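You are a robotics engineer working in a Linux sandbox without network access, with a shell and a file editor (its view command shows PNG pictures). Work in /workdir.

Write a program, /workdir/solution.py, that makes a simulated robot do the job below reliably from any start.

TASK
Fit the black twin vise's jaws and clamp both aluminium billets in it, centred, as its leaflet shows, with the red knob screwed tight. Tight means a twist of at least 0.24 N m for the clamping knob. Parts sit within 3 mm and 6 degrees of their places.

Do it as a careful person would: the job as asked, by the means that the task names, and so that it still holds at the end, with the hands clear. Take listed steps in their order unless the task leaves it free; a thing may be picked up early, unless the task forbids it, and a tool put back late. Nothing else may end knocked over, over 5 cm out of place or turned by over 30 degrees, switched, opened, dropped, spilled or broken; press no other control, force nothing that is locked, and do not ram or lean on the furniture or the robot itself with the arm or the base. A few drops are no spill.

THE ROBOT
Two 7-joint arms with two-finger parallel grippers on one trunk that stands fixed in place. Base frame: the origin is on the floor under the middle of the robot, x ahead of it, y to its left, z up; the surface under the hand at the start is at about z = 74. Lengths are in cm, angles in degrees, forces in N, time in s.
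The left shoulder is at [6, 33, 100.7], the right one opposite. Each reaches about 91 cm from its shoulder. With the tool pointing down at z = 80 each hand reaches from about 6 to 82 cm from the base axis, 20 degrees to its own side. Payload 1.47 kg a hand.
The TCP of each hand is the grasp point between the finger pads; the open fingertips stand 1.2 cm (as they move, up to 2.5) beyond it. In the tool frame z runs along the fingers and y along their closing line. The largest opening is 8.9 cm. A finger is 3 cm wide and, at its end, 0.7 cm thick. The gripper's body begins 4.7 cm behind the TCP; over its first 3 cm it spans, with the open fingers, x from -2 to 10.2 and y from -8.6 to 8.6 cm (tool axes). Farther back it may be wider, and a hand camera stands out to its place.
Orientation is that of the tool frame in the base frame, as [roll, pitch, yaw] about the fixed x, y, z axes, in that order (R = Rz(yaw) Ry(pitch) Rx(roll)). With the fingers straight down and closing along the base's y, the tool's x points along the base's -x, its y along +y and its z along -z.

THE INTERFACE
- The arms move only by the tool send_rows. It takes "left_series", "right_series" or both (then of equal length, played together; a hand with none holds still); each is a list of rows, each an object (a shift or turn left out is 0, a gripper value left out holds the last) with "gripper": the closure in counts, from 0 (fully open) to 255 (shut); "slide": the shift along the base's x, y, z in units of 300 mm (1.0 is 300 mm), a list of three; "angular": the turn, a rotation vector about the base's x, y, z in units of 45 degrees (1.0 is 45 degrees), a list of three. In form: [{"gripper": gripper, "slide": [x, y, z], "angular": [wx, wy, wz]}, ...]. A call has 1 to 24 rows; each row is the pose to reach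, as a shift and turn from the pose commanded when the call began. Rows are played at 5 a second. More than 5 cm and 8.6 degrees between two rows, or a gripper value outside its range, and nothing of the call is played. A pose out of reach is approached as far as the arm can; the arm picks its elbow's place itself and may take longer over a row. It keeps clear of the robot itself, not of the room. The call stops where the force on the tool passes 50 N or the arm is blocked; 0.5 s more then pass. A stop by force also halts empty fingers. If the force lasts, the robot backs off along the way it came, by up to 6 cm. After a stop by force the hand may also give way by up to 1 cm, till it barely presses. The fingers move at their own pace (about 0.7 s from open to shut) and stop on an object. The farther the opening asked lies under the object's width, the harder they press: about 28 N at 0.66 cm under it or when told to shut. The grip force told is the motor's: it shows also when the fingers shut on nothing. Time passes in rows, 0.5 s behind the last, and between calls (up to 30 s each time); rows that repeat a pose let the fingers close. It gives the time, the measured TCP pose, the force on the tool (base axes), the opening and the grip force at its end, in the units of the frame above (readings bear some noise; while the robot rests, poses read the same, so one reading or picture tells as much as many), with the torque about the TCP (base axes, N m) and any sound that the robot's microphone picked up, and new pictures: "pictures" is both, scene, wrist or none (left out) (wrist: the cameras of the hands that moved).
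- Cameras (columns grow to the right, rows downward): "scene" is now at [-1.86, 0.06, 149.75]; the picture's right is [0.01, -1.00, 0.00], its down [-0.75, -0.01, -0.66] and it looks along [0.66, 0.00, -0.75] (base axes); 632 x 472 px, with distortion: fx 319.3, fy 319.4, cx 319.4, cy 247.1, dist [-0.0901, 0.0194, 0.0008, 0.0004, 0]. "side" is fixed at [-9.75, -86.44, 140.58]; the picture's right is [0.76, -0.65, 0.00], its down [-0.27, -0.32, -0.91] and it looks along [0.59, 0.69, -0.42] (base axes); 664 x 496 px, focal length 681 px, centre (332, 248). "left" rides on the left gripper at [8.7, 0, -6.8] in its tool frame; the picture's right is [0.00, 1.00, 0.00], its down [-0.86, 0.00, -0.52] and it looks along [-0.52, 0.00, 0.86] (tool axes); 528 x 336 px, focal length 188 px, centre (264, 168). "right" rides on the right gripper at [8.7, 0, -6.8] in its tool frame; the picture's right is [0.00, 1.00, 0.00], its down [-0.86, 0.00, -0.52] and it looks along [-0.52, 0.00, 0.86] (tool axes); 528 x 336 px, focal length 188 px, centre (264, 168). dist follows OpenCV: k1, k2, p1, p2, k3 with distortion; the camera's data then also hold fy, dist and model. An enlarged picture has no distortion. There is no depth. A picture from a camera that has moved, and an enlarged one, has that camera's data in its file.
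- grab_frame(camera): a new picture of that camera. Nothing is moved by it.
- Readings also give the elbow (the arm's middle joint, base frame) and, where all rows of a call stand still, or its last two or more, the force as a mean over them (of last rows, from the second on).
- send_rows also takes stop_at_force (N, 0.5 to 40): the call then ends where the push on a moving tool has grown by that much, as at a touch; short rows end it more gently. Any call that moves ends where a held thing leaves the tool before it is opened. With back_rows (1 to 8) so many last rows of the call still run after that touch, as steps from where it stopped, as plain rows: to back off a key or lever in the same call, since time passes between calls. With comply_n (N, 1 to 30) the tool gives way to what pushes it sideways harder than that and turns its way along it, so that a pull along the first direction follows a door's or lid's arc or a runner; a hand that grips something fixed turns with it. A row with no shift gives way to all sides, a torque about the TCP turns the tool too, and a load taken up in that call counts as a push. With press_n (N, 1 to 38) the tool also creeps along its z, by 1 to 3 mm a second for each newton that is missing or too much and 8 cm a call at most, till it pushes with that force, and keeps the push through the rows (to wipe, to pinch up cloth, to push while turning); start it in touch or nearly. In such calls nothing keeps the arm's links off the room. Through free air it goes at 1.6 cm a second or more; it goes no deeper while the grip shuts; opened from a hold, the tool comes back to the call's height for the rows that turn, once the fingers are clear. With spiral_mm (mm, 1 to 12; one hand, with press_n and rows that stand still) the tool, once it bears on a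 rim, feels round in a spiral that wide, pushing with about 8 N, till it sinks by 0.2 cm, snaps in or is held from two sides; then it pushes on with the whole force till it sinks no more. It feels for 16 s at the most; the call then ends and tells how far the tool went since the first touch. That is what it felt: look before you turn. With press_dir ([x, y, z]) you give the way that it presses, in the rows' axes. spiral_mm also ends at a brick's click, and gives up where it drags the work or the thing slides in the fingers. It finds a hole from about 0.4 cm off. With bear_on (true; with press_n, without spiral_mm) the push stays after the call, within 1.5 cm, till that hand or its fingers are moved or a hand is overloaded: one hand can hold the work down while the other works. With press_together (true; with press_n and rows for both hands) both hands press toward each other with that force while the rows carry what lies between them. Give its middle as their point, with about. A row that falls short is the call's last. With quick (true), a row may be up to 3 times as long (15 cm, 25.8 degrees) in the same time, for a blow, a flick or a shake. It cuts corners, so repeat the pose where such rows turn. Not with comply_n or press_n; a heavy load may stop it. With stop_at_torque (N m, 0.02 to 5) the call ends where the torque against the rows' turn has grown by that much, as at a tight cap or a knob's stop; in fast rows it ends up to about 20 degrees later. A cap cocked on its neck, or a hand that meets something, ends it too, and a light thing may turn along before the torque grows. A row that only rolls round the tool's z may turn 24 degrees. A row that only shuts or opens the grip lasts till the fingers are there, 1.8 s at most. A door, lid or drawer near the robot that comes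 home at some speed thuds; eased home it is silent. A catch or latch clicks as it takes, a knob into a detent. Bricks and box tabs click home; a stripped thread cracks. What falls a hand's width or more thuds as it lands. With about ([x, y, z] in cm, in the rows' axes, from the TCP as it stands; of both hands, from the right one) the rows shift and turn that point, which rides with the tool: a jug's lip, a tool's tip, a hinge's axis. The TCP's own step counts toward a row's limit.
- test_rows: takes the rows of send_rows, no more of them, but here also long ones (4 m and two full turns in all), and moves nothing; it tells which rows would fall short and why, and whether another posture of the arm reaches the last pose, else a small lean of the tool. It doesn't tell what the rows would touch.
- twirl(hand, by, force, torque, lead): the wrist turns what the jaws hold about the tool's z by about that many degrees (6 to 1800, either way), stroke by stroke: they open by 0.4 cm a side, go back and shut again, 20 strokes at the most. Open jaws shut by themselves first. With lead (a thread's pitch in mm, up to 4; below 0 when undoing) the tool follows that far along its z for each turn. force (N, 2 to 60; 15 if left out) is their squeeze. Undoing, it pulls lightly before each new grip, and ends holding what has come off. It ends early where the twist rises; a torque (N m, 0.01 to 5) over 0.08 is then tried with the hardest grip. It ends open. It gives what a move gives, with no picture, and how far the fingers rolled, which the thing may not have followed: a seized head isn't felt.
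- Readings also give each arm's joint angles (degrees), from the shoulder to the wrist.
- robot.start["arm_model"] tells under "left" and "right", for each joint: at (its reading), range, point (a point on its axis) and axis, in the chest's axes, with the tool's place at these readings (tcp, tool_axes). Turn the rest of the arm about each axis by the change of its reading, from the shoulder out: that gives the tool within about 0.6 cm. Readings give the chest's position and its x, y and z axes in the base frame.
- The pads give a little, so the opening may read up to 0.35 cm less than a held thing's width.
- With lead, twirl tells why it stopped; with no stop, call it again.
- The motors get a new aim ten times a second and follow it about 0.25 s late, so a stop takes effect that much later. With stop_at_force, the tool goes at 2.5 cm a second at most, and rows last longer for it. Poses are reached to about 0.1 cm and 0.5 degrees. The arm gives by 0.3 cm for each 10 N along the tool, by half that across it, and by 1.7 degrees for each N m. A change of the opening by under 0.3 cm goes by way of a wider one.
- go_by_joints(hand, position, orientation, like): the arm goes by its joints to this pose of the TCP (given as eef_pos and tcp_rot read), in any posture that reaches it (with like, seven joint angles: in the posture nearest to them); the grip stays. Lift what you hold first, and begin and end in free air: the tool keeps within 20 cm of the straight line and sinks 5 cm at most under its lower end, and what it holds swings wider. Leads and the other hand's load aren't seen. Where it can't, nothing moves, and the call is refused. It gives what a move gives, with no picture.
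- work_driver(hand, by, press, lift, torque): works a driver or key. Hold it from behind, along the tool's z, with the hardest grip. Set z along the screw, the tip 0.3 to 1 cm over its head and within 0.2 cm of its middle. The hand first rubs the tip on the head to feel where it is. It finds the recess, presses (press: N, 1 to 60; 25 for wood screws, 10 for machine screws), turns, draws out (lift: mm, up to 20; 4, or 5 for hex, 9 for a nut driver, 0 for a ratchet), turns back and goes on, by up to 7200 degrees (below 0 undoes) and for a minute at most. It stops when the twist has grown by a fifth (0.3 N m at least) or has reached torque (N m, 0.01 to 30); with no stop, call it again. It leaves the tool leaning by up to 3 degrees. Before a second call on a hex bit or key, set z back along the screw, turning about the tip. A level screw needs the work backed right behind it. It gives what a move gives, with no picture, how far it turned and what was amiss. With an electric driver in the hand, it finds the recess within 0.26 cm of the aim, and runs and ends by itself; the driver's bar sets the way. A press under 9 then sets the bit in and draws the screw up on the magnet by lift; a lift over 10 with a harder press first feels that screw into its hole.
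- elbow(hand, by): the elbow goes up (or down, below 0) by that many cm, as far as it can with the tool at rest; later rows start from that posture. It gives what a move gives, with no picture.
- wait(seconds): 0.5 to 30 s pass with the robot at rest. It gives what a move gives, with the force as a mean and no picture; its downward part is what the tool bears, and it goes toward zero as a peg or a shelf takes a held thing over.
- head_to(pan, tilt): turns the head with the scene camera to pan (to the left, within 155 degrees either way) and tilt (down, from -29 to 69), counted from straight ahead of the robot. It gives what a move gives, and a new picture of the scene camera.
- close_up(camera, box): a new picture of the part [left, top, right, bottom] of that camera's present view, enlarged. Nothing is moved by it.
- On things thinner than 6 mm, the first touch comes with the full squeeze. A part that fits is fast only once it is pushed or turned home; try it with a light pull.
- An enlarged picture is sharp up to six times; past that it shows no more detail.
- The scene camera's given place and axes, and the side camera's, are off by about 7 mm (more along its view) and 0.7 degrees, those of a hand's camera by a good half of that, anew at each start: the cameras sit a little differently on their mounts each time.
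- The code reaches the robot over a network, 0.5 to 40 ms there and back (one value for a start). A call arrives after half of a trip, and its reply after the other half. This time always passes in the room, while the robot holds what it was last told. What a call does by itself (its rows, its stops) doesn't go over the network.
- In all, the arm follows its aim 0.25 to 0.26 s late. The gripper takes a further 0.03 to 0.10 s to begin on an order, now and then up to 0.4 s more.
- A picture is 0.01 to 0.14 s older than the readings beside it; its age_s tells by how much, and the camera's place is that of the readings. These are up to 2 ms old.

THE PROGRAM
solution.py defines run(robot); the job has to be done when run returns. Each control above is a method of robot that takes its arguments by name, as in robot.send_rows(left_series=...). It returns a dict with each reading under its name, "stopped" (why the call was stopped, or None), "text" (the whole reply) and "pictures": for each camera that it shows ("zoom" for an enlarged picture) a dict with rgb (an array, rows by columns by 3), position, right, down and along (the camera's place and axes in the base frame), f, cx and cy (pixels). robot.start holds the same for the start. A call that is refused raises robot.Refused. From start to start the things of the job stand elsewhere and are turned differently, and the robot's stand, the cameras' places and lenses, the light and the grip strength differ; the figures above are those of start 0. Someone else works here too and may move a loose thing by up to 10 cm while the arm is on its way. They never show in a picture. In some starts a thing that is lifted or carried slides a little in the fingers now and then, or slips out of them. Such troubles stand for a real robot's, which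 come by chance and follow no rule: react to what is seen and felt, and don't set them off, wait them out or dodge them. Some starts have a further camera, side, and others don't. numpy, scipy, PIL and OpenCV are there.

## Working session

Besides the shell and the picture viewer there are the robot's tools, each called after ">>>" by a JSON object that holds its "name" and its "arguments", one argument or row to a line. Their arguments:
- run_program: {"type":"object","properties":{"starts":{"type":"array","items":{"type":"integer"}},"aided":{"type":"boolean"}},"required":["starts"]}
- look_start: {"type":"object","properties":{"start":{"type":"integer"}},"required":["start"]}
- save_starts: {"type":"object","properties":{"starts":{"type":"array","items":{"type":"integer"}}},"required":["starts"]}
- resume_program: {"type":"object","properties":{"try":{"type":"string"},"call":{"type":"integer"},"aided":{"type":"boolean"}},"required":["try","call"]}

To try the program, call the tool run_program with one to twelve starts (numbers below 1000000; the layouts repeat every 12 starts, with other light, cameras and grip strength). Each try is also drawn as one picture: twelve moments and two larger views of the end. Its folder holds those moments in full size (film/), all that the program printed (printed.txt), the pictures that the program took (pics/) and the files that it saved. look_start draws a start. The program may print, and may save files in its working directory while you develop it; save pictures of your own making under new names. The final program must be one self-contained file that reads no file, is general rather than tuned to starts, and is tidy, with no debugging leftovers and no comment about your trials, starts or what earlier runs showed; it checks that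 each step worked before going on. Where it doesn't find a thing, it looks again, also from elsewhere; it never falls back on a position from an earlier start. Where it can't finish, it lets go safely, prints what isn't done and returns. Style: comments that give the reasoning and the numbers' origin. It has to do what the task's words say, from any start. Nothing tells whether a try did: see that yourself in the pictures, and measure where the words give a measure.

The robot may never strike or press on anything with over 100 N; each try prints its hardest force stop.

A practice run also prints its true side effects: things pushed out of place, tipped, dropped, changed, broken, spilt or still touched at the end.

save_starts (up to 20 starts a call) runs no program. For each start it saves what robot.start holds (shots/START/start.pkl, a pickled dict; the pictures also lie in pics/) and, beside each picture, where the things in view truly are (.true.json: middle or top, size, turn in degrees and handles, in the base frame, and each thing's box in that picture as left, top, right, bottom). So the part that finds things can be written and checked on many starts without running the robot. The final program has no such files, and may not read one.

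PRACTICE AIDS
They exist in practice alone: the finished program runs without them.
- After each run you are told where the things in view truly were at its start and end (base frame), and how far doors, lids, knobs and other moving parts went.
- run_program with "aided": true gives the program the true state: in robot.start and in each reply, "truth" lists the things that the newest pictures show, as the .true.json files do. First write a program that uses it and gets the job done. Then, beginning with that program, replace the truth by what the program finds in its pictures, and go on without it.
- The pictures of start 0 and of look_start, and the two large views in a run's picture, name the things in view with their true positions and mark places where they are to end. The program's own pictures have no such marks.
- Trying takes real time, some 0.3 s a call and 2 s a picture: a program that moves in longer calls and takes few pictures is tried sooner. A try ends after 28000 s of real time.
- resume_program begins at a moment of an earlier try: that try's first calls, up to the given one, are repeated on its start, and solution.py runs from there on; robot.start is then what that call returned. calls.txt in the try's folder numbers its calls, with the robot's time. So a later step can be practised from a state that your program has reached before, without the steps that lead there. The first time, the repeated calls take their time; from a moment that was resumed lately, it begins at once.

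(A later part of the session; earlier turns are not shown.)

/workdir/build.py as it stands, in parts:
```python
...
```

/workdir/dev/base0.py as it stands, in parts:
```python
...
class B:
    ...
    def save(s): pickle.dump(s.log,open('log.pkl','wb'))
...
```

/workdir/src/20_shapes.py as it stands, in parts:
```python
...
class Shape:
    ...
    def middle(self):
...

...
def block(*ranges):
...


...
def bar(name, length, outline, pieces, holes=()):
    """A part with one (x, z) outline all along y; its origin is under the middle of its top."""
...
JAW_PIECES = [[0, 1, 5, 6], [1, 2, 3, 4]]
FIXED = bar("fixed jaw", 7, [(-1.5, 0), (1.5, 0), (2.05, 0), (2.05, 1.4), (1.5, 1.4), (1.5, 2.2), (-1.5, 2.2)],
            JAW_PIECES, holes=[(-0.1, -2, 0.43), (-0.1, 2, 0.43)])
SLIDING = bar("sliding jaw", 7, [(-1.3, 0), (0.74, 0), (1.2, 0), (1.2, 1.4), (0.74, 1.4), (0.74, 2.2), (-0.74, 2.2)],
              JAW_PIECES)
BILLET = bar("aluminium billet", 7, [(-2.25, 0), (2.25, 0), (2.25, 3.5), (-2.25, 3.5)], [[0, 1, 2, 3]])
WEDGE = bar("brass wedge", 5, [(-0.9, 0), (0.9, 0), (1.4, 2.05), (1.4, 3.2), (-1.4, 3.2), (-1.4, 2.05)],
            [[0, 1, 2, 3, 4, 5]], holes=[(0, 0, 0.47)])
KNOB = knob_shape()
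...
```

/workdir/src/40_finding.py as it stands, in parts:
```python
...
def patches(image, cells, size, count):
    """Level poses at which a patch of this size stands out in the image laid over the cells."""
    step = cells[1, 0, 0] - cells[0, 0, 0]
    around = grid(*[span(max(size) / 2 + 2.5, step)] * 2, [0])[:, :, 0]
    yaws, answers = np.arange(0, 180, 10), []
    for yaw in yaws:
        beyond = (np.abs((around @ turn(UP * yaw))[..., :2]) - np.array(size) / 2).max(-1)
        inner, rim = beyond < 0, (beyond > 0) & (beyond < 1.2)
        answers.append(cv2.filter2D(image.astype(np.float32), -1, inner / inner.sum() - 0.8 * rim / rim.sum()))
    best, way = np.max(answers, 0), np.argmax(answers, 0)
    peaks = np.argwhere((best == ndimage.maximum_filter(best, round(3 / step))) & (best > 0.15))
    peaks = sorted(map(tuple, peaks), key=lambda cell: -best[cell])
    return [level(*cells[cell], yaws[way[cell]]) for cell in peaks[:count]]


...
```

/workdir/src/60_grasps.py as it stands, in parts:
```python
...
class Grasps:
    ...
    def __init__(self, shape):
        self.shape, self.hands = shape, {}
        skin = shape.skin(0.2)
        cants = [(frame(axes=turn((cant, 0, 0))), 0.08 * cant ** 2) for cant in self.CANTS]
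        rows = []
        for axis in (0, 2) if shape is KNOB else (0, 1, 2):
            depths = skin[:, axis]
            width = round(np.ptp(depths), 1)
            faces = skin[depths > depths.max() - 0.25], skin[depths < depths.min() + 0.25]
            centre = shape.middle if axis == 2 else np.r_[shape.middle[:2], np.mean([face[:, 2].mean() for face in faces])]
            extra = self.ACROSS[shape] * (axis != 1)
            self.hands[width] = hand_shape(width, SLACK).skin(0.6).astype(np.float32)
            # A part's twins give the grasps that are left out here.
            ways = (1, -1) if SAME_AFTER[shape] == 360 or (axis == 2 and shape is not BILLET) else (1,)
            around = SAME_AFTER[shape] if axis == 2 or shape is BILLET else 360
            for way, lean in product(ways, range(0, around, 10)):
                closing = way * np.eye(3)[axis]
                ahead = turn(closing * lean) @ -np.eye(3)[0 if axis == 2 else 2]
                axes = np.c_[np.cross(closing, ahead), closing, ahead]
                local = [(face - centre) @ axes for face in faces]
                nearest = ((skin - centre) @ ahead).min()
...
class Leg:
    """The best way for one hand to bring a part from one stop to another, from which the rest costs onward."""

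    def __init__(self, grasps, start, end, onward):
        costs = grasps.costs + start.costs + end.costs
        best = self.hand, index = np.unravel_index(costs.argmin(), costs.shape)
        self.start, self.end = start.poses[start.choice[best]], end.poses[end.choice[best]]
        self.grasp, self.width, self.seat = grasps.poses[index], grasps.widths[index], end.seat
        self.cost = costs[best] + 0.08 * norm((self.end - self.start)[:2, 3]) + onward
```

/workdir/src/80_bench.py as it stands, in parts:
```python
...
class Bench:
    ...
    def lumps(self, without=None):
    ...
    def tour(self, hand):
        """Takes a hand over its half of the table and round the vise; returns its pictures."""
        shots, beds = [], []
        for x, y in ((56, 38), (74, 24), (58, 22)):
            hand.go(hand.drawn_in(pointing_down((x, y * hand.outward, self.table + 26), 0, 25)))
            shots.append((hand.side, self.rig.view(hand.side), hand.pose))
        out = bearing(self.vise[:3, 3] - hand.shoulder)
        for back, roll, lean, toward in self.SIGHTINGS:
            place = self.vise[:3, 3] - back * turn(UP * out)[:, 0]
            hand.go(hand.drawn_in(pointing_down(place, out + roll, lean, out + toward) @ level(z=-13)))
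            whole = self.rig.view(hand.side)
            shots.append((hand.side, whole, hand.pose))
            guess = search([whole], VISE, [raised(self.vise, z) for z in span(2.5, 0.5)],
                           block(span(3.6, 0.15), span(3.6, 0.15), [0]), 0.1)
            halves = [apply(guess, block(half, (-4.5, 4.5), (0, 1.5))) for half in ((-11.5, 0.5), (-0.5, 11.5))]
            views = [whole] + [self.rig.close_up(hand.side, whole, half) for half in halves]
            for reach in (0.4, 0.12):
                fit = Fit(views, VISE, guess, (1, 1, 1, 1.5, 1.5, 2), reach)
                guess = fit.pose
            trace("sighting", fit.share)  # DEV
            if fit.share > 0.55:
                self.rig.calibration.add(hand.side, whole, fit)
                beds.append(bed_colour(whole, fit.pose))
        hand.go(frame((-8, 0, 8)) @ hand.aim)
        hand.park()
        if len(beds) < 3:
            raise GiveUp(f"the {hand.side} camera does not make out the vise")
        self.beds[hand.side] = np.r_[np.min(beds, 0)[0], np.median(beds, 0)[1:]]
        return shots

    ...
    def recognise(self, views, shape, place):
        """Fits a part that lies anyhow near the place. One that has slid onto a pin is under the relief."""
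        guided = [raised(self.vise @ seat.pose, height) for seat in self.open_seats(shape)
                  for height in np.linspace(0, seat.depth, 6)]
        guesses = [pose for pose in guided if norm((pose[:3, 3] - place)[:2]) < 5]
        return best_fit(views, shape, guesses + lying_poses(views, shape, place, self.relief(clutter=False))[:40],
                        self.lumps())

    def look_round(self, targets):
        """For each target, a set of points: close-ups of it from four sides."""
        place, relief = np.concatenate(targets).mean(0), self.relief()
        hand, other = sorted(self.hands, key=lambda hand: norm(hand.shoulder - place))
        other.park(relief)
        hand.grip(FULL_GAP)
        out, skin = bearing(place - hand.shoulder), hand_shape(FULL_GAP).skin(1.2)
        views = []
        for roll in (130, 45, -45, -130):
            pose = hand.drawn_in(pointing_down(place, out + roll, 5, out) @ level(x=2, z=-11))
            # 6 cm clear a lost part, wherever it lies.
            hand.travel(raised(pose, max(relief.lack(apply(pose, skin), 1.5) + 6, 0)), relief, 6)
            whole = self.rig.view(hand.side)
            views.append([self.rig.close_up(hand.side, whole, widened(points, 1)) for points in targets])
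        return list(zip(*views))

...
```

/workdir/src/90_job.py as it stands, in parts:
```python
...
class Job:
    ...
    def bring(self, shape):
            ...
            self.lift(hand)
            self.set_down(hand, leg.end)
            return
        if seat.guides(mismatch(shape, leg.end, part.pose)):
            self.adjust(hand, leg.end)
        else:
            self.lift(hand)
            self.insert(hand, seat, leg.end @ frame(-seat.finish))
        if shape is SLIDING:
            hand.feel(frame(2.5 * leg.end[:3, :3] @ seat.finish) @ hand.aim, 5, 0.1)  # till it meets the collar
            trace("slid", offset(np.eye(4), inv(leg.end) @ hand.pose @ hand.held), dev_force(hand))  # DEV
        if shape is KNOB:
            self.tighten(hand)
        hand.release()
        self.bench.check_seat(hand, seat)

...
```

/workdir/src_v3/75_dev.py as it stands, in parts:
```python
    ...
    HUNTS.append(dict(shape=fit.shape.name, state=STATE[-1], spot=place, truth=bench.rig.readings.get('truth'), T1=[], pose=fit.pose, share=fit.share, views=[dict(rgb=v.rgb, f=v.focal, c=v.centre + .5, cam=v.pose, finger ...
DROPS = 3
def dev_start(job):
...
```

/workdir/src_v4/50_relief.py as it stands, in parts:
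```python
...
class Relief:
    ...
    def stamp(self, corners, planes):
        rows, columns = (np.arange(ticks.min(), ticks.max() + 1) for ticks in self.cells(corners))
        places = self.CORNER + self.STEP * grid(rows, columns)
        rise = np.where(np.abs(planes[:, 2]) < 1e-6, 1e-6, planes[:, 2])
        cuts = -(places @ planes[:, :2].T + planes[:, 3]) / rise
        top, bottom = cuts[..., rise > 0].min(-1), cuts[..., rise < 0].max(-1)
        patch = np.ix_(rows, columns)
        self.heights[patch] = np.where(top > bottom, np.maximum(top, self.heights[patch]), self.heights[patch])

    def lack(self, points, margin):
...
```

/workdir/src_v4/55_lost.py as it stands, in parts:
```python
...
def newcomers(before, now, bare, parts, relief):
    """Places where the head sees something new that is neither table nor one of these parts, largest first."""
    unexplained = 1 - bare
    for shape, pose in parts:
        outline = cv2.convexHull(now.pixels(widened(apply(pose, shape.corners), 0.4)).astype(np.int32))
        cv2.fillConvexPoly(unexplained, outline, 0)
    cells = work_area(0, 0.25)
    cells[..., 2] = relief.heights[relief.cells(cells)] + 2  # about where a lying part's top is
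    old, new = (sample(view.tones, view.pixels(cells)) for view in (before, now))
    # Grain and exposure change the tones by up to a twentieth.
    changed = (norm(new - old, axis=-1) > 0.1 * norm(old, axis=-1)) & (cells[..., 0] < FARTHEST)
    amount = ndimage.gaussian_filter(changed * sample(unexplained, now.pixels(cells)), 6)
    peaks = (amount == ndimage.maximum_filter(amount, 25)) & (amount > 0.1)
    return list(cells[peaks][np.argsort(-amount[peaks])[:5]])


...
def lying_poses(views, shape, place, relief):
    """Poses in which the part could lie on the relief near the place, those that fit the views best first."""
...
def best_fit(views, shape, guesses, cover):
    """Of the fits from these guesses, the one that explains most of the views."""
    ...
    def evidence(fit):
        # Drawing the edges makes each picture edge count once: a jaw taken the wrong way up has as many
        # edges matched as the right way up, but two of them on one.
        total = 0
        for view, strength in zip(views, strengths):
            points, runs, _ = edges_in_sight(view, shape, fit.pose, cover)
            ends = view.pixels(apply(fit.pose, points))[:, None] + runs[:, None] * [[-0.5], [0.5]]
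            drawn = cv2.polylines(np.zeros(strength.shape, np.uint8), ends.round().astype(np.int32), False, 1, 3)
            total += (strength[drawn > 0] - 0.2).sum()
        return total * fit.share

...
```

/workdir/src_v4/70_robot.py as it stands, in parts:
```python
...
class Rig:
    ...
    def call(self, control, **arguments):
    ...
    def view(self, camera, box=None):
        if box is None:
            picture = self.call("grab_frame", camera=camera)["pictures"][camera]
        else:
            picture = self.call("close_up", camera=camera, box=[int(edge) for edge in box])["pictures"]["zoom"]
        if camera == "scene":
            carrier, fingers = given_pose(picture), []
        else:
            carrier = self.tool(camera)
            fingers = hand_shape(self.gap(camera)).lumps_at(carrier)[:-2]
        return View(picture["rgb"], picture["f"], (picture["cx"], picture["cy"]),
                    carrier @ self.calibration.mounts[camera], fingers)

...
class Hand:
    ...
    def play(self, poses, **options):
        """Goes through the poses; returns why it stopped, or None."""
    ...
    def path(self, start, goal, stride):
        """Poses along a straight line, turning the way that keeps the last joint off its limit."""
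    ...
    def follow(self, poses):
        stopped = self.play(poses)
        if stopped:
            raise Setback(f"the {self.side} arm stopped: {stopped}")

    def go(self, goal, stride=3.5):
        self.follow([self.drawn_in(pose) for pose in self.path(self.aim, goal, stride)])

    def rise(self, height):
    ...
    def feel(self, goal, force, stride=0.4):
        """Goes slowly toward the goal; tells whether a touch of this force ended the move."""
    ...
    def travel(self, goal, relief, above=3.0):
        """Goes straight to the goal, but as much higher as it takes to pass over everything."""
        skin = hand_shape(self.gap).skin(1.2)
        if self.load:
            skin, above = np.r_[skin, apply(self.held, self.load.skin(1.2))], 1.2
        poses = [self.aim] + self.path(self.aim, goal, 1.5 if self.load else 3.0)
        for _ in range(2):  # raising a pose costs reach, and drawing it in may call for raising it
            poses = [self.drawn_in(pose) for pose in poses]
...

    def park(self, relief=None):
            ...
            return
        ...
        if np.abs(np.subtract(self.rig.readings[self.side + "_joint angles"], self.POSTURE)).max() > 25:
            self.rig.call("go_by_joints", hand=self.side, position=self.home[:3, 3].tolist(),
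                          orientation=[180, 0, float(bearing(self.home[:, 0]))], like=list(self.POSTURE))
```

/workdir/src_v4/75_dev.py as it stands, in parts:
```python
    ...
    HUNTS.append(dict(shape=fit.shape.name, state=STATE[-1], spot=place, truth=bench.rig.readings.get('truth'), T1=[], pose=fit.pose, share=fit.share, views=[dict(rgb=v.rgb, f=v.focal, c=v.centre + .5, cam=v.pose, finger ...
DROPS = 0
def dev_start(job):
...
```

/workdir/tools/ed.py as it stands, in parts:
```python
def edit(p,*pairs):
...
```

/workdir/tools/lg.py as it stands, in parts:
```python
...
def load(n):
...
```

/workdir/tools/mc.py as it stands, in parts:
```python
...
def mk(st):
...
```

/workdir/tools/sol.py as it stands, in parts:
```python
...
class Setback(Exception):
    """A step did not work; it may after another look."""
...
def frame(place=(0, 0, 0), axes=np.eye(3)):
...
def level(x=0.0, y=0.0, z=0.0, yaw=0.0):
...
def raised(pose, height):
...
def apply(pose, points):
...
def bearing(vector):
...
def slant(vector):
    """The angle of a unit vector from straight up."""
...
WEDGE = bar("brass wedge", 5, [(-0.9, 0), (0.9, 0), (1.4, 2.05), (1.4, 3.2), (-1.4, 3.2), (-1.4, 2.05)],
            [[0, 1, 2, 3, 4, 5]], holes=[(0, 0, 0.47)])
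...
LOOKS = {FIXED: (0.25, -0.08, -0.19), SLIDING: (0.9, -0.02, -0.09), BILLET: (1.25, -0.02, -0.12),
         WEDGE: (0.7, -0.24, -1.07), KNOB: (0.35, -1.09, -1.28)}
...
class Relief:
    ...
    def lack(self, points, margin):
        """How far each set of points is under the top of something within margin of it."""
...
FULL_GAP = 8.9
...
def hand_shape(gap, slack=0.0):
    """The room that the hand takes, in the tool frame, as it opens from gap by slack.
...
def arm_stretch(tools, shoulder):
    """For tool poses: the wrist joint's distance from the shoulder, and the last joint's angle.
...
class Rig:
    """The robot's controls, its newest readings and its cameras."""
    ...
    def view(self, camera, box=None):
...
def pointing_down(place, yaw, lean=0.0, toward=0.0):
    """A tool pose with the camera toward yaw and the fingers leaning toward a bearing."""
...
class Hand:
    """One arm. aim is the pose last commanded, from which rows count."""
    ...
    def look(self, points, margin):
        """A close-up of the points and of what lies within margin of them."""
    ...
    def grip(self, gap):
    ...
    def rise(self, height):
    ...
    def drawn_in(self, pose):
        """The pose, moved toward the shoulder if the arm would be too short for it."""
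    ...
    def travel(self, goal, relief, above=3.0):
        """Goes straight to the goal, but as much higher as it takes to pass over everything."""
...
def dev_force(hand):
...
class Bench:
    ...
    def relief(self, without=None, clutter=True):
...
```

```bash
cd /workdir/tools; cat > k494.py <<'E'
from mc import *
st=pickle.load(open('/workdir/runs/020_start494/dev.pkl','rb'))['state'][-1]
job=mk(st); b=job.bench; b.loose=[p for p in b.loose if p.shape is not WEDGE]
hand=Hand.__new__(Hand); hand.shoulder=SHO[0]; hand.outward=1; hand.side='left'; hand.load=None
hand.home=hand.aim=pointing_down(hand.shoulder + (30, 21, 4.3), 35)
hand.rig=types.SimpleNamespace(gap=lambda s:8.9)
def follow(poses):
    print('follow')
    for p in poses: print('  ',p[:3,3].round(1),np.round(arm_stretch(p,hand.shoulder),1),slant(-p[:3,2]).round())
    hand.aim=poses[-1]
hand.follow=follow
place=np.array([79.4,26.1,75.6]); relief=b.relief()
out, skin = bearing(place - hand.shoulder), hand_shape(FULL_GAP).skin(1.2)
for roll in (130, 45):
    pose = hand.drawn_in(pointing_down(place, out + roll, 5, out) @ level(x=2, z=-11))
    hand.travel(raised(pose, max(relief.lack(apply(pose, skin), 1.5) + 6, 0)), relief, 6)
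E
python3 k494.py
```

```text
follow
   [ 38.3  52.5 104.1] [41.1  8.8] 0.0
   [ 40.6  51.1 103.1] [41.3 17.4] 1.0
   [ 42.9  49.6 102.2] [41.7 25.7] 1.0
   [ 45.2  48.2 101.2] [42.2 33.7] 1.0
   [ 47.5  46.7 100.3] [42.9 41.6] 1.0
   [49.8 45.3 99.3] [43.8 49.2] 2.0
   [52.1 43.8 98.4] [44.8 56.6] 2.0
   [54.4 42.4 97.4] [45.9 63.8] 2.0
   [56.7 40.9 96.5] [47.2 70.9] 2.0
   [59.  39.5 95.6] [48.5 77.8] 3.0
   [61.2 38.  95.2] [50.2 84.5] 3.0
   [63.5 36.6 95.2] [52.1 91.2] 3.0
   [65.8 35.1 95.2] [54.1 97.7] 4.0
   [68.1 33.6 95.2] [ 56.1 104.1] 4.0
   [70.4 32.2 95.2] [ 58.1 110.4] 4.0
   [72.7 30.7 95.2] [ 60.2 116.6] 4.0
   [75.  29.3 95.2] [ 62.3 122.7] 5.0
   [77.1 27.8 95.2] [ 64.3 128.8] 5.0
follow
   [77.2 27.8 93.7] [ 63.9 128.8] 5.0
   [77.2 27.8 92.3] [ 63.6 128.8] 5.0
   [77.2 27.8 90.9] [ 63.3 128.8] 5.0
   [77.3 27.8 89.4] [ 63.  128.8] 5.0
   [77.3 27.8 88. ] [ 62.8 128.7] 5.0
follow
   [77.3 27.8 89.1] [ 63.  128.7] 5.0
   [77.3 27.8 90.1] [ 63.2 128.8] 5.0
   [77.3 27.8 91.2] [ 63.4 128.8] 5.0
follow
   [77.5 27.8 91.2] [ 63.6 121.7] 5.0
   [77.5 27.8 93.2] [ 64.1 118.1] 5.0
   [77.6 27.8 95.3] [ 64.8 114.6] 5.0
   [77.  27.8 95.4] [ 64.3 107.5] 5.0
   [76.7 27.8 98.3] [ 64.9 104. ] 5.0
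   [ 76.4  27.8 101.2] [ 65.6 100.5] 5.0
   [ 75.3  27.9 101.2] [64.5 93.4] 5.0
   [ 75.1  27.9 101.2] [64.4 86.3] 5.0
   [ 75.1  27.9 101.2] [64.3 79.3] 5.0
   [ 75.1  27.9 101.2] [64.3 72.2] 5.0
   [ 75.1  27.9 101.2] [64.3 65.1] 5.0
   [ 75.1  27.9 101.2] [64.4 58. ] 5.0
   [ 75.1  27.8 101.1] [64.4 51. ] 5.0
   [ 75.1  27.8 101.1] [64.4 43.9] 5.0
follow
   [ 75.5  27.8 100. ] [64.3 43.9] 5.0
   [75.9 27.8 98.8] [64.3 43.9] 5.0
   [76.3 27.7 97.6] [64.3 43.9] 5.0
   [76.7 27.7 96.4] [64.3 43.9] 5.0
   [77.  27.7 95.3] [64.2 43.9] 5.0
   [77.4 27.7 94.1] [64.2 43.9] 5.0
```

```bash
cd /workdir/tools; python3 - <<'E'
from ed import edit
edit('70_robot.py',
('for _ in range(2):  # raising a pose','for _ in range(3):  # raising a pose'),
('''        stopped = self.play(poses)
        if stopped:
            raise Setback(f"the {self.side} arm stopped: {stopped}")

    def go(self, goal, stride=3.5):
        self.follow([self.drawn_in(pose) for pose in self.path(self.aim, goal, stride)])
''','''        stopped = self.play([self.drawn_in(pose) for pose in poses])
        if stopped:
            raise Setback(f"the {self.side} arm stopped: {stopped}")

    def go(self, goal, stride=3.5):
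        self.follow(self.path(self.aim, goal, stride))
'''),
('''            self.rig.call("go_by_joints", hand=self.side, position=self.home[:3, 3].tolist(),
                          orientation=[180, 0, float(bearing(self.home[:, 0]))], like=list(self.POSTURE))
''','''            with suppress(self.rig.robot.Refused):  # it is tried again at the next parking
                self.rig.call("go_by_joints", hand=self.side, position=self.home[:3, 3].tolist(),
                              orientation=[180, 0, float(bearing(self.home[:, 0]))], like=list(self.POSTURE))
'''),
('''            picture = self.call("close_up", camera=camera, box=[int(edge) for edge in box])["pictures"]["zoom"]
''','''            picture = self.call("close_up", camera=camera, box=list(map(int, box)))["pictures"]["zoom"]
'''))
edit('80_bench.py',
('''            # 6 cm clear a lost part, wherever it lies.
            hand.travel(raised(pose, max(relief.lack(apply(pose, skin), 1.5) + 6, 0)), relief, 6)
''','''            # 6 cm clear a lost part, wherever it lies. If the arm falls short, the view from there will do.
            with suppress(Setback):
                hand.travel(raised(pose, max(relief.lack(apply(pose, skin), 1.5) + 6, 0)), relief, 6)
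'''),
('''            halves = [apply(guess, block(half, (-4.5, 4.5), (0, 1.5))) for half in ((-11.5, 0.5), (-0.5, 11.5))]
''','''            halves = [apply(guess, block((-0.5 * end, 11.5 * end), (-4.5, 4.5), (0, 1.5))) for end in (-1, 1)]
'''),
('''        return best_fit(views, shape, guesses + lying_poses(views, shape, place, self.relief(clutter=False))[:40],
                        self.lumps())
''','''        guesses += lying_poses(views, shape, place, self.relief(clutter=False))[:40]
        return best_fit(views, shape, guesses, self.lumps())
'''))
edit('20_shapes.py',
('FIXED = bar("fixed jaw"','BILLET = bar(','''FIXED = bar("fixed jaw", 7,
            [(-1.5, 0), (1.5, 0), (2.05, 0), (2.05, 1.4), (1.5, 1.4), (1.5, 2.2), (-1.5, 2.2)],
            JAW_PIECES, holes=[(-0.1, -2, 0.43), (-0.1, 2, 0.43)])
SLIDING = bar("sliding jaw", 7,
              [(-1.3, 0), (0.74, 0), (1.2, 0), (1.2, 1.4), (0.74, 1.4), (0.74, 2.2), (-0.74, 2.2)],
              JAW_PIECES)
'''))
edit('40_finding.py',
('''        answers.append(cv2.filter2D(image.astype(np.float32), -1, inner / inner.sum() - 0.8 * rim / rim.sum()))
''','''        pattern = inner / inner.sum() - 0.8 * rim / rim.sum()
        answers.append(cv2.filter2D(image.astype(np.float32), -1, pattern))
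'''))
edit('50_relief.py',
('''        self.heights[patch] = np.where(top > bottom, np.maximum(top, self.heights[patch]), self.heights[patch])
''','''        self.heights[patch] = np.maximum(self.heights[patch], np.where(top > bottom, top, 0))
'''))
edit('55_lost.py',
('"""Places where the head sees something new that is neither table nor one of these parts, largest first."""','"""Where the head sees something new that is neither table nor one of these parts, largest first."""'),
('''            drawn = cv2.polylines(np.zeros(strength.shape, np.uint8), ends.round().astype(np.int32), False, 1, 3)
''','''            drawn = np.zeros(strength.shape, np.uint8)
            cv2.polylines(drawn, ends.round().astype(np.int32), False, 1, 3)
'''))
edit('60_grasps.py',
('''            centre = shape.middle if axis == 2 else np.r_[shape.middle[:2], np.mean([face[:, 2].mean() for face in faces])]
''','''            centre = shape.middle
            if axis != 2:
                centre[2] = np.mean([face[:, 2].mean() for face in faces])
'''),
('"""The best way for one hand to bring a part from one stop to another, from which the rest costs onward."""','"""The best way for one hand to bring a part from stop to stop; the way beyond costs onward."""'))
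edit('90_job.py',
('''        if shape is SLIDING:
            hand.feel(frame(2.5 * leg.end[:3, :3] @ seat.finish) @ hand.aim, 5, 0.1)  # till it meets the collar
''','''        if shape is SLIDING:  # back till it meets the collar
            hand.feel(frame(2.5 * leg.end[:3, :3] @ seat.finish) @ hand.aim, 5, 0.1)
'''))
edit('75_dev.py',('DROPS = 0','DROPS = 3'))
E
cd ..; python3 build.py; awk 'length>110 && !/# DEV/ {print FILENAME":"FNR": "length}' src/[0-9]*.py | grep -v _dev; cd tools; python3 k494.py | sed -n '30,45p'
```

```text
1776 lines
follow
   [77.5 27.8 93.4] [ 64.1 121.7] 5.0
   [77.1 27.8 95.3] [ 64.3 114.6] 5.0
   [77.  27.8 95.4] [ 64.3 107.5] 5.0
   [76.  27.9 98.3] [ 64.2 104. ] 5.0
   [ 75.   27.9 101.2] [ 64.3 100.5] 5.0
   [ 75.   27.9 101.2] [64.3 93.4] 5.0
   [ 75.   27.9 101.2] [64.3 86.3] 5.0
   [ 75.   27.9 101.2] [64.3 79.3] 5.0
   [ 75.   27.9 101.2] [64.3 72.2] 5.0
   [ 75.   27.9 101.2] [64.3 65.1] 5.0
   [ 75.   27.9 101.2] [64.3 58. ] 5.0
   [ 75.   27.8 101.1] [64.3 51. ] 5.0
   [ 75.   27.8 101.1] [64.3 43.9] 5.0
follow
   [ 75.7  27.8 100. ] [64.5 43.9] 5.0
```

>>> {"name": "run_program", "arguments": {
  "starts": [510,511,512,513,514,515,516,517],
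  "aided": true
}}

```text
start 510: the program ran to its end; ended at 875 s after 606 calls; force stops 0; side effects: none; picture: runs/021_start510/film.png
truly, at the start (base frame, cm): fixed jaw middle [55.0, 8.3, 75.1], turned -87.0 degrees; sliding jaw middle [54.1, 21.2, 75.1], turned -61.0 degrees; aluminium billet middle [73.5, 12.5, 75.7], turned 24.0 degrees; fixed jaw middle [55.0, -13.2, 75.1], turned 128.0 degrees; sliding jaw middle [72.9, -20.9, 75.1], turned 59.0 degrees; aluminium billet middle [82.4, -13.9, 75.7], turned -5.0 degrees; brass wedge middle [75.5, 24.8, 75.6], turned -78.0 degrees; clamping knob middle [63.1, -23.7, 75.8], turned -82.0 degrees
truly, at the end (base frame, cm): fixed jaw middle [68.0, 5.7, 81.1], turned 90.0 degrees; sliding jaw middle [68.0, -0.9, 81.1], turned 90.0 degrees; aluminium billet middle [68.0, 2.2, 83.1], turned -90.0 degrees; fixed jaw middle [68.0, -11.7, 81.1], turned -90.0 degrees; sliding jaw middle [68.0, -5.1, 81.1], turned -90.0 degrees; aluminium billet middle [68.1, -8.2, 83.1], turned 90.0 degrees; brass wedge middle [68.0, -3.0, 81.8], turned -90.0 degrees; clamping knob middle [68.0, -3.0, 85.2], turned -97.0 degrees; collet chuck middle [67.5, 69.5, 80.9], turned -50.0 degrees; gold collet middle [64.9, 37.0, 76.0], turned -90.0 degrees
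Setback: injected sliding jaw
Setback: injected aluminium billet
Setback: the aluminium billet is not where it was seen
Setback: injected aluminium billet
Done: both billets are clamped and the knob is tight.

start 511: the program ran to its end; ended at 1061 s after 662 calls; force stops 0; side effects: none; picture: runs/021_start511/film.png
truly, at the start (base frame, cm): fixed jaw middle [59.5, 12.1, 75.1], turned -76.0 degrees; sliding jaw middle [64.7, 20.8, 75.1], turned -73.0 degrees; aluminium billet middle [74.1, 13.2, 75.7], turned -7.0 degrees; fixed jaw middle [52.2, -16.2, 75.1], turned 76.0 degrees; sliding jaw middle [77.3, -20.4, 75.1], turned 108.0 degrees; aluminium billet middle [79.6, -10.7, 75.7], turned 29.0 degrees; brass wedge middle [75.8, 23.1, 75.6], turned -92.0 degrees; clamping knob middle [67.1, -23.5, 75.8], turned -81.0 degrees; twist drill middle [64.9, 31.0, 79.2], turned -90.0 degrees; gold collet middle [64.9, 37.0, 76.0], turned -90.0 degrees; ruby stylus middle [71.1, 31.0, 78.6], turned -90.0 degrees; collet nut middle [71.1, 36.8, 77.1], turned -90.0 degrees
truly, at the end (base frame, cm): fixed jaw middle [68.0, 5.7, 81.1], turned 90.0 degrees; sliding jaw middle [68.0, -0.9, 81.1], turned 90.0 degrees; aluminium billet middle [68.0, -8.3, 83.2], turned 90.0 degrees; fixed jaw middle [68.0, -11.7, 81.1], turned -90.0 degrees; sliding jaw middle [68.0, -5.2, 81.0], turned -90.0 degrees; aluminium billet middle [68.1, 2.2, 83.1], turned -90.0 degrees; brass wedge middle [68.0, -3.0, 81.8], turned -90.0 degrees; clamping knob middle [68.0, -3.0, 85.2], turned 62.0 degrees; collet chuck middle [67.5, 69.5, 80.9], turned -50.0 degrees; gold collet middle [64.9, 37.0, 76.0], turned -90.0 degrees; twist drill middle [64.9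, 31.0, 79.2], turned -90.0 degrees
Setback: injected sliding jaw
Setback: injected aluminium billet
Setback: injected clamping knob
Done: both billets are clamped and the knob is tight.

start 512: the program ran to its end; ended at 1072 s after 777 calls; force stops 0; side effects: none; picture: runs/021_start512/film.png
truly, at the start (base frame, cm): fixed jaw middle [61.8, 12.8, 75.1], turned -67.0 degrees; sliding jaw middle [67.5, 24.3, 75.1], turned -130.0 degrees; aluminium billet middle [75.3, 14.2, 75.7], turned -28.0 degrees; fixed jaw middle [67.4, -21.5, 75.1], turned 97.0 degrees; sliding jaw middle [58.3, -15.1, 75.1], turned 87.0 degrees; aluminium billet middle [77.6, -21.6, 75.7], turned 23.0 degrees; brass wedge middle [76.8, 21.8, 75.6], turned -86.0 degrees; clamping knob middle [86.6, -24.6, 75.8], turned -98.0 degrees; twist drill middle [64.9, 31.0, 79.2], turned -90.0 degrees
truly, at the end (base frame, cm): fixed jaw middle [68.0, 5.7, 81.1], turned 90.0 degrees; sliding jaw middle [68.0, -0.9, 81.1], turned 90.0 degrees; aluminium billet middle [68.0, 2.2, 83.1], turned -91.0 degrees; fixed jaw middle [68.0, -11.7, 81.1], turned -89.0 degrees; sliding jaw middle [68.0, -5.1, 81.1], turned -90.0 degrees; aluminium billet middle [68.1, -8.2, 83.1], turned 90.0 degrees; brass wedge middle [68.0, -3.0, 81.8], turned -90.0 degrees; clamping knob middle [68.0, -3.0, 85.2], turned 162.0 degrees; collet chuck middle [67.5, 69.5, 80.9], turned -50.0 degrees; gold collet middle [64.9, 37.0, 76.0], turned -90.0 degrees
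Setback: injected fixed jaw
Setback: injected sliding jaw
Setback: injected aluminium billet
Done: both billets are clamped and the knob is tight.

start 513: the program ran to its end; ended at 1379 s after 723 calls; force stops 0; side effects: none; picture: runs/021_start513/film.png
truly, at the start (base frame, cm): fixed jaw middle [57.9, 5.1, 75.1], turned -112.0 degrees; sliding jaw middle [60.3, 19.0, 75.1], turned -94.0 degrees; aluminium billet middle [77.5, 15.0, 75.7], turned 21.0 degrees; fixed jaw middle [58.1, -14.7, 75.1], turned 121.0 degrees; sliding jaw middle [64.7, -26.6, 75.1], turned 111.0 degrees; aluminium billet middle [77.8, -22.1, 75.7], turned -1.0 degrees; brass wedge middle [64.4, 12.2, 75.6], turned -106.0 degrees; clamping knob middle [76.3, -30.6, 75.8], turned -126.0 degrees; twist drill middle [64.9, 31.0, 79.2], turned -90.0 degrees
truly, at the end (base frame, cm): fixed jaw middle [68.0, -11.7, 81.1], turned -90.0 degrees; sliding jaw middle [68.0, -0.9, 81.1], turned 90.0 degrees; aluminium billet middle [68.1, 2.2, 83.1], turned -90.0 degrees; fixed jaw middle [68.0, 5.7, 81.1], turned 90.0 degrees; sliding jaw middle [68.0, -5.1, 81.1], turned -90.0 degrees; aluminium billet middle [67.9, -8.1, 83.1], turned 90.0 degrees; brass wedge middle [68.0, -3.0, 81.8], turned -90.0 degrees; clamping knob middle [68.0, -3.0, 85.2], turned -22.0 degrees; collet chuck middle [67.5, 69.5, 80.9], turned -50.0 degrees; gold collet middle [64.9, 37.0, 76.0], turned -90.0 degrees
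Setback: injected sliding jaw
Setback: injected aluminium billet
Setback: injected brass wedge
Done: both billets are clamped and the knob is tight.

start 514: the program ran to its end; ended at 1187 s after 750 calls; force stops 0; side effects: none; picture: runs/021_start514/film.png
truly, at the start (base frame, cm): fixed jaw middle [59.9, 12.5, 75.1], turned -77.0 degrees; sliding jaw middle [60.5, 22.2, 75.1], turned -63.0 degrees; aluminium billet middle [79.0, 15.7, 75.7], turned -5.0 degrees; fixed jaw middle [55.7, -14.4, 75.1], turned 111.0 degrees; sliding jaw middle [62.9, -29.0, 75.1], turned 124.0 degrees; aluminium billet middle [72.5, -19.4, 75.7], turned -33.0 degrees; brass wedge middle [74.0, 24.9, 75.6], turned -108.0 degrees; clamping knob middle [74.6, -29.9, 75.8], turned -80.0 degrees
truly, at the end (base frame, cm): fixed jaw middle [68.0, 5.7, 81.1], turned 90.0 degrees; sliding jaw middle [68.0, -0.9, 81.1], turned 90.0 degrees; aluminium billet middle [68.1, 2.1, 83.1], turned -90.0 degrees; fixed jaw middle [68.0, -11.7, 81.1], turned -90.0 degrees; sliding jaw middle [68.0, -5.3, 81.0], turned -90.0 degrees; aluminium billet middle [68.0, -8.2, 83.2], turned 90.0 degrees; brass wedge middle [68.0, -3.0, 81.8], turned -90.0 degrees; clamping knob middle [68.0, -3.0, 85.2], turned 4.0 degrees; collet chuck middle [67.5, 69.5, 80.9], turned -50.0 degrees; gold collet middle [64.9, 37.0, 76.0], turned -90.0 degrees
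Setback: injected sliding jaw
Setback: injected brass wedge
Setback: injected clamping knob
Done: both billets are clamped and the knob is tight.

start 515: the program ran to its end; ended at 1040 s after 637 calls; force stops 0; side effects: none; picture: runs/021_start515/film.png
truly, at the start (base frame, cm): fixed jaw middle [54.4, 8.8, 75.1], turned -59.0 degrees; sliding jaw middle [71.5, 24.6, 75.1], turned -81.0 degrees; aluminium billet middle [74.7, 11.3, 75.7], turned 26.0 degrees; fixed jaw middle [58.2, -19.4, 75.1], turned 81.0 degrees; sliding jaw middle [60.9, -27.8, 75.1], turned 80.0 degrees; aluminium billet middle [75.7, -18.3, 75.7], turned -31.0 degrees; brass wedge middle [63.5, 11.9, 75.6], turned -78.0 degrees; clamping knob middle [86.9, -28.6, 75.8], turned -128.0 degrees; twist drill middle [64.9, 31.0, 79.2], turned -90.0 degrees; gold collet middle [64.9, 37.0, 76.0], turned -90.0 degrees; ruby stylus middle [71.1, 31.0, 78.6], turned -90.0 degrees; collet nut middle [71.1, 36.8, 77.1], turned -90.0 degrees
truly, at the end (base frame, cm): fixed jaw middle [68.0, 5.7, 81.1], turned 90.0 degrees; sliding jaw middle [68.0, -0.9, 81.1], turned 91.0 degrees; aluminium billet middle [68.0, 2.2, 83.1], turned -89.0 degrees; fixed jaw middle [68.0, -11.7, 81.1], turned -90.0 degrees; sliding jaw middle [68.0, -5.1, 81.1], turned -89.0 degrees; aluminium billet middle [68.1, -8.2, 83.1], turned -90.0 degrees; brass wedge middle [68.0, -3.0, 81.8], turned -89.0 degrees; clamping knob middle [68.0, -3.0, 85.2], turned -152.0 degrees; collet chuck middle [67.5, 69.5, 80.9], turned -50.0 degrees; gold collet middle [64.9, 37.0, 76.0], turned -90.0 degrees; twist drill middle [64.9, 31.0, 79.2], turned -90.0 degrees
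Setback: the fixed jaw is not where it was seen
Setback: injected fixed jaw
Setback: injected sliding jaw
Setback: injected aluminium billet
Done: both billets are clamped and the knob is tight.

start 516: the program ran to its end; ended at 1061 s after 656 calls; force stops 0; side effects: none; picture: runs/021_start516/film.png
truly, at the start (base frame, cm): fixed jaw middle [57.7, 11.4, 75.1], turned -85.0 degrees; sliding jaw middle [67.8, 24.0, 75.1], turned -93.0 degrees; aluminium billet middle [75.0, 15.9, 75.7], turned 1.0 degrees; fixed jaw middle [56.5, -9.0, 75.1], turned 105.0 degrees; sliding jaw middle [56.0, -19.3, 75.1], turned 125.0 degrees; aluminium billet middle [67.0, -20.0, 75.7], turned -29.0 degrees; brass wedge middle [66.6, 15.8, 75.6], turned -74.0 degrees; clamping knob middle [62.7, -30.6, 75.8], turned -90.0 degrees; twist drill middle [64.9, 31.0, 79.2], turned -90.0 degrees; gold collet middle [64.9, 37.0, 76.0], turned -90.0 degrees; ruby stylus middle [71.1, 31.0, 78.6], turned -90.0 degrees; collet nut middle [71.1, 36.8, 77.1], turned -90.0 degrees; touch probe middle [77.3, 34.0, 77.5], turned -90.0 degrees
truly, at the end (base frame, cm): fixed jaw middle [68.0, 5.7, 81.1], turned 90.0 degrees; sliding jaw middle [68.0, -0.9, 81.1], turned 90.0 degrees; aluminium billet middle [68.1, 2.1, 83.1], turned -90.0 degrees; fixed jaw middle [68.0, -11.7, 81.1], turned -90.0 degrees; sliding jaw middle [68.0, -5.1, 81.1], turned -90.0 degrees; aluminium billet middle [68.1, -8.2, 83.1], turned 90.0 degrees; brass wedge middle [68.0, -3.0, 81.8], turned -90.0 degrees; clamping knob middle [68.0, -3.0, 85.2], turned -25.0 degrees; collet chuck middle [67.5, 69.5, 80.9], turned -50.0 degrees; gold collet middle [64.9, 37.0, 76.0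], turned -90.0 degrees; twist drill middle [64.9, 31.0, 79.2], turned -90.0 degrees
Setback: injected fixed jaw
Setback: the right arm stopped: stopped in row 6 (right hand): the held thing left the tool; the commanded pose is now the measured one
Setback: the aluminium billet did not come along
Setback: injected clamping knob
Done: both billets are clamped and the knob is tight.

start 517: the program ran to its end; ended at 1349 s after 812 calls; force stops 0; side effects: none; picture: runs/021_start517/film.png
truly, at the start (base frame, cm): fixed jaw middle [55.8, 5.5, 75.1], turned -106.0 degrees; sliding jaw middle [55.8, 15.3, 75.1], turned -102.0 degrees; aluminium billet middle [75.3, 16.5, 75.7], turned 30.0 degrees; fixed jaw middle [62.5, -20.5, 75.1], turned 89.0 degrees; sliding jaw middle [74.4, -23.3, 75.1], turned 88.0 degrees; aluminium billet middle [80.0, -11.2, 75.7], turned 5.0 degrees; brass wedge middle [66.4, 14.2, 75.6], turned -112.0 degrees; clamping knob middle [81.2, -29.6, 75.8], turned -76.0 degrees; twist drill middle [64.9, 31.0, 79.2], turned -90.0 degrees; gold collet middle [64.9, 37.0, 76.0], turned -90.0 degrees; ruby stylus middle [71.1, 31.0, 78.6], turned -90.0 degrees; collet nut middle [71.1, 36.8, 77.1], turned -90.0 degrees
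truly, at the end (base frame, cm): fixed jaw middle [68.0, 5.7, 81.1], turned 90.0 degrees; sliding jaw middle [68.0, -0.9, 81.1], turned 90.0 degrees; aluminium billet middle [68.0, 2.2, 83.1], turned -90.0 degrees; fixed jaw middle [68.0, -11.7, 81.1], turned -90.0 degrees; sliding jaw middle [68.0, -5.1, 81.1], turned -90.0 degrees; aluminium billet middle [68.1, -8.2, 83.1], turned 90.0 degrees; brass wedge middle [67.9, -3.0, 81.8], turned -90.0 degrees; clamping knob middle [68.0, -3.0, 85.2], turned -154.0 degrees; collet chuck middle [67.5, 69.5, 80.9], turned -50.0 degrees; gold collet middle [64.9, 37.0, 76.0], turned -90.0 degrees
Setback: injected fixed jaw
Setback: injected fixed jaw
Setback: the fixed jaw did not come along
Setback: the aluminium billet did not come along
Setback: injected aluminium billet
Setback: the right arm stopped: stopped in row 10 (right hand): the held thing left the tool; the commanded pose is now the measured one
Done: both billets are clamped and the knob is tight.
```

```bash
cd /workdir; grep -v found runs/021_start514/trace.txt | awk '/plan brass/{p=1} p' | cut -c1-170 | grep -E "placed|INJECT|twirl|down|spiral"; ls runs/021_start514/film; tail -2 runs/021_start514/calls.txt; tail -2 runs/020_start490/calls.txt;  tail -1 runs/021_start511/calls.txt
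```

```text
464 646s INJECT brass wedge [68.08 -3.07 86.03]
514 723s placed 4 sliding jaw 0.69 [ 0.03 -0.05 -0.01 -0.54 -0.33 -0.27] err [ 0.06 -0.01 -0.07] tilt 0/1
514 723s placed 4 aluminium billet 0.78 [-0.07 -0.02  0.07 -0.25  2.57 -0.51] err [-0.   -0.02 -0.05] tilt 2/3
514 723s placed 4 aluminium billet 0.80 [-0.08 -0.09 -0.   -0.79  0.21 -1.15] err [-0.01 -0.03 -0.01] tilt 0/1
562 809s down 0 False [ 0.01  0.04 -0.37  0.29 -0.04  0.11] [-0.9 -1.1  1.6]
566 812s placed 1 brass wedge 0.80 [-0.36  0.16 -0.17 -0.15  2.64  0.01] err [-0.15 -0.27  0.07] tilt 0/3
589 835s INJECT clamping knob [ 71.23 -16.52  83.15]
643 890s placed 4 aluminium billet 0.69 [ 0.09 -0.03  0.08  0.05  1.79  0.19] err [-0.02 -0.06 -0.03] tilt 2/2
643 890s placed 4 aluminium billet 0.69 [-0.03 -0.08  0.04 -0.37  0.22 -0.5 ] err [-0.    0.02  0.03] tilt 0/0
643 890s placed 4 brass wedge 0.69 [-0.08  0.04 -0.3   0.33  0.36 -0.08] err [-0.02 -0.05 -0.07] tilt 0/0
732 1017s down 0 True [ 0.03 -0.01  0.    0.1  -0.05  0.31] [-0.1  0.6 -0.5]
733 1080s twirl 980.00 None [67.99 -2.97 88.21] 5.25
734 1144s twirl 900.00 None [68.11 -2.99 87.87] 5.25
735 1180s STOP twirl the twist at the wrist rose to the torque asked for
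735 1180s twirl 300.00 the twist at the wrist rose to the torque asked for [68.01 -3.   87.82] 5.25
739 1182s placed 1 clamping knob 0.58 [-0.18 -0.17  0.14  0.68 -1.05 -0.  ] err [ 0.21 -0.2   0.23] tilt 0/1
00_0s.png
01_45s.png
02_93s.png
03_131s.png
04_190s.png
05_355s.png
06_531s.png
07_626s.png
08_753s.png
09_843s.png
10_996s.png
11_1187s.png
749 1187.4 s close_up
750 1187.5 s close_up
379 582.8 s close_up
380 582.8 s close_up
662 1061.0 s close_up
```

```bash
cd /workdir; sed -i 's/^DROPS = 3/DROPS = 0/' src/75_dev.py; python3 build.py lib; cp tools/sol.py solution.py; cat >> solution.py <<'E'

def run(robot):
    rig = Rig(robot)
    rig.readings.setdefault("arm_model", {"left": {"point": [[6, 33, 0]]}, "right": {"point": [[6, -33, 0]]}})
    hand = Hand(rig, "right")
    from PIL import Image
    hand.rise(6); hand.grip(FULL_GAP)
    # camera toward the robot: looks at the jaws' ends
    for k, y in enumerate((-7, 1)):
        hand.go(pointing_down((64, y, 90), 170, 20, 0))
        hand.go(pointing_down((59, y, 84), 170, 35, 0))
        v = hand.look(block([64.5], (y - 4, y + 4), (80, 84)), 0.3)
        Image.fromarray((255 * (v.rgb / 255.) ** .6).astype(np.uint8)).save(f'end{k}.png')
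        if k == 0:
            for t in rig.readings.get('truth', []):
                if t['name'] in [s.name for s in LOOKS]: print({k: t[k] for k in ('name', 'centre', 'tilt', 'foot_top_z')})
        hand.go(pointing_down((59, y, 92), 170, 20, 0))
    # light pull on each billet
    for y in (-8.9, 2.9):
        hand.go(pointing_down((68, y, 93), -90 if y < 0 else 90))
        hand.go(pointing_down((68, y, 85.2), -90 if y < 0 else 90), 1)
        hand.grip(6)
        s = hand.feel(raised(hand.aim, 1.0), 10, .1); print('billet', y, hand.gap, s, hand.pose[2, 3], dev_force(hand))
        hand.go(pointing_down((68, y, 85.2), -90 if y < 0 else 90), 1)
        hand.grip(FULL_GAP); hand.rise(8)
    hand.go(pointing_down((68, -3, 93), 0)); hand.grip(5.5); hand.go(pointing_down((68, -3, 87.9), 0), 1); hand.grip(0)
    for a in (-3, -6, -9, -12, -15, -12, -9, -6, -3, 0):
        hand.go(pointing_down((68, -3, 87.9), a)); rig.view('right')
        print(a, rig.readings['right_torque'], [t['yaw'] for t in rig.readings['truth'] if 'knob' in t['name']])
E
```

```text
1776 lines
```

>>> {"name": "resume_program", "arguments": {
  "try": "021_start514",
  "call": 739,
  "aided": true
}}

```text
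start 514: the program ran to its end; ended at 1249 s after 53 calls; force stops 0; side effects: tv knob is still touched; picture: runs/022_start514/film.png
truly, at the start (base frame, cm): fixed jaw middle [59.9, 12.5, 75.1], turned -77.0 degrees; sliding jaw middle [60.5, 22.2, 75.1], turned -63.0 degrees; aluminium billet middle [79.0, 15.7, 75.7], turned -5.0 degrees; fixed jaw middle [55.7, -14.4, 75.1], turned 111.0 degrees; sliding jaw middle [62.9, -29.0, 75.1], turned 124.0 degrees; aluminium billet middle [72.5, -19.4, 75.7], turned -33.0 degrees; brass wedge middle [74.0, 24.9, 75.6], turned -108.0 degrees; clamping knob middle [74.6, -29.9, 75.8], turned -80.0 degrees
truly, at the end (base frame, cm): fixed jaw middle [68.0, 5.7, 81.1], turned 90.0 degrees; sliding jaw middle [68.0, -0.9, 81.1], turned 90.0 degrees; aluminium billet middle [67.7, 2.1, 83.1], turned -90.0 degrees; fixed jaw middle [68.0, -11.7, 81.1], turned -90.0 degrees; sliding jaw middle [68.0, -5.3, 81.0], turned -90.0 degrees; aluminium billet middle [68.0, -8.3, 83.2], turned 90.0 degrees; brass wedge middle [68.0, -3.0, 81.8], turned -90.0 degrees; clamping knob middle [68.0, -3.0, 85.2], turned 4.0 degrees; leaflet middle [95.5, -5.2, 87.3], turned -93.0 degrees; twist drill middle [64.9, 31.0, 79.2], turned -90.0 degrees; ruby stylus middle [71.1, 31.0, 78.6], turned -90.0 degrees; touch probe middle [77.3, 34.0, 77.5], turned -90.0 degrees; collet nut middle [71.1, 36.8, 77.1], turned -90.0 degrees; gold collet middle [64.9, 37.0, 76.0], turned -90.0 degrees; collet chuck middle [67.5, 69.5, 80.9], turned -50.0 degrees
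{'name': 'fixed jaw', 'centre': [68.0, 5.7, 81.1], 'tilt': 0, 'foot_top_z': [80.0, 82.2]}
{'name': 'sliding jaw', 'centre': [68.0, -0.9, 81.1], 'tilt': 0, 'foot_top_z': [80.0, 82.2]}
{'name': 'aluminium billet', 'centre': [68.1, 2.1, 83.1], 'tilt': 0, 'foot_top_z': [81.4, 84.9]}
{'name': 'fixed jaw', 'centre': [68.0, -11.7, 81.1], 'tilt': 0, 'foot_top_z': [80.0, 82.2]}
{'name': 'sliding jaw', 'centre': [68.0, -5.3, 81.0], 'tilt': 104, 'foot_top_z': [79.5, 82.5]}
{'name': 'aluminium billet', 'centre': [68.0, -8.2, 83.2], 'tilt': 2, 'foot_top_z': [81.4, 85.1]}
{'name': 'brass wedge', 'centre': [68.0, -3.0, 81.8], 'tilt': 0, 'foot_top_z': [80.2, 83.4]}
{'name': 'clamping knob', 'centre': [68.0, -3.0, 85.2], 'tilt': 0, 'foot_top_z': [83.4, 87.1]}
billet -8.9 6.99 False 86.2 [-0.2 -0.3 -1.9]
billet 2.9 7.02 False 86.13 [ 0.4  0.8 -2.9]
-3 [0.0, 0.01, 0.52] [4.0]
-6 [0.0, 0.04, 0.5] [4.0]
-9 [-0.06, 0.14, 0.28] [4.0]
-12 [0.0, 0.01, 0.47] [4.0]
-15 [0.03, -0.03, 0.36] [4.0]
-12 [-0.01, -0.01, -0.17] [4.0]
-9 [0.03, -0.01, -0.11] [4.0]
-6 [0.0, 0.0, -0.06] [4.0]
-3 [0.01, -0.02, 0.01] [4.0]
0 [-0.01, -0.02, 0.14] [4.0]
```

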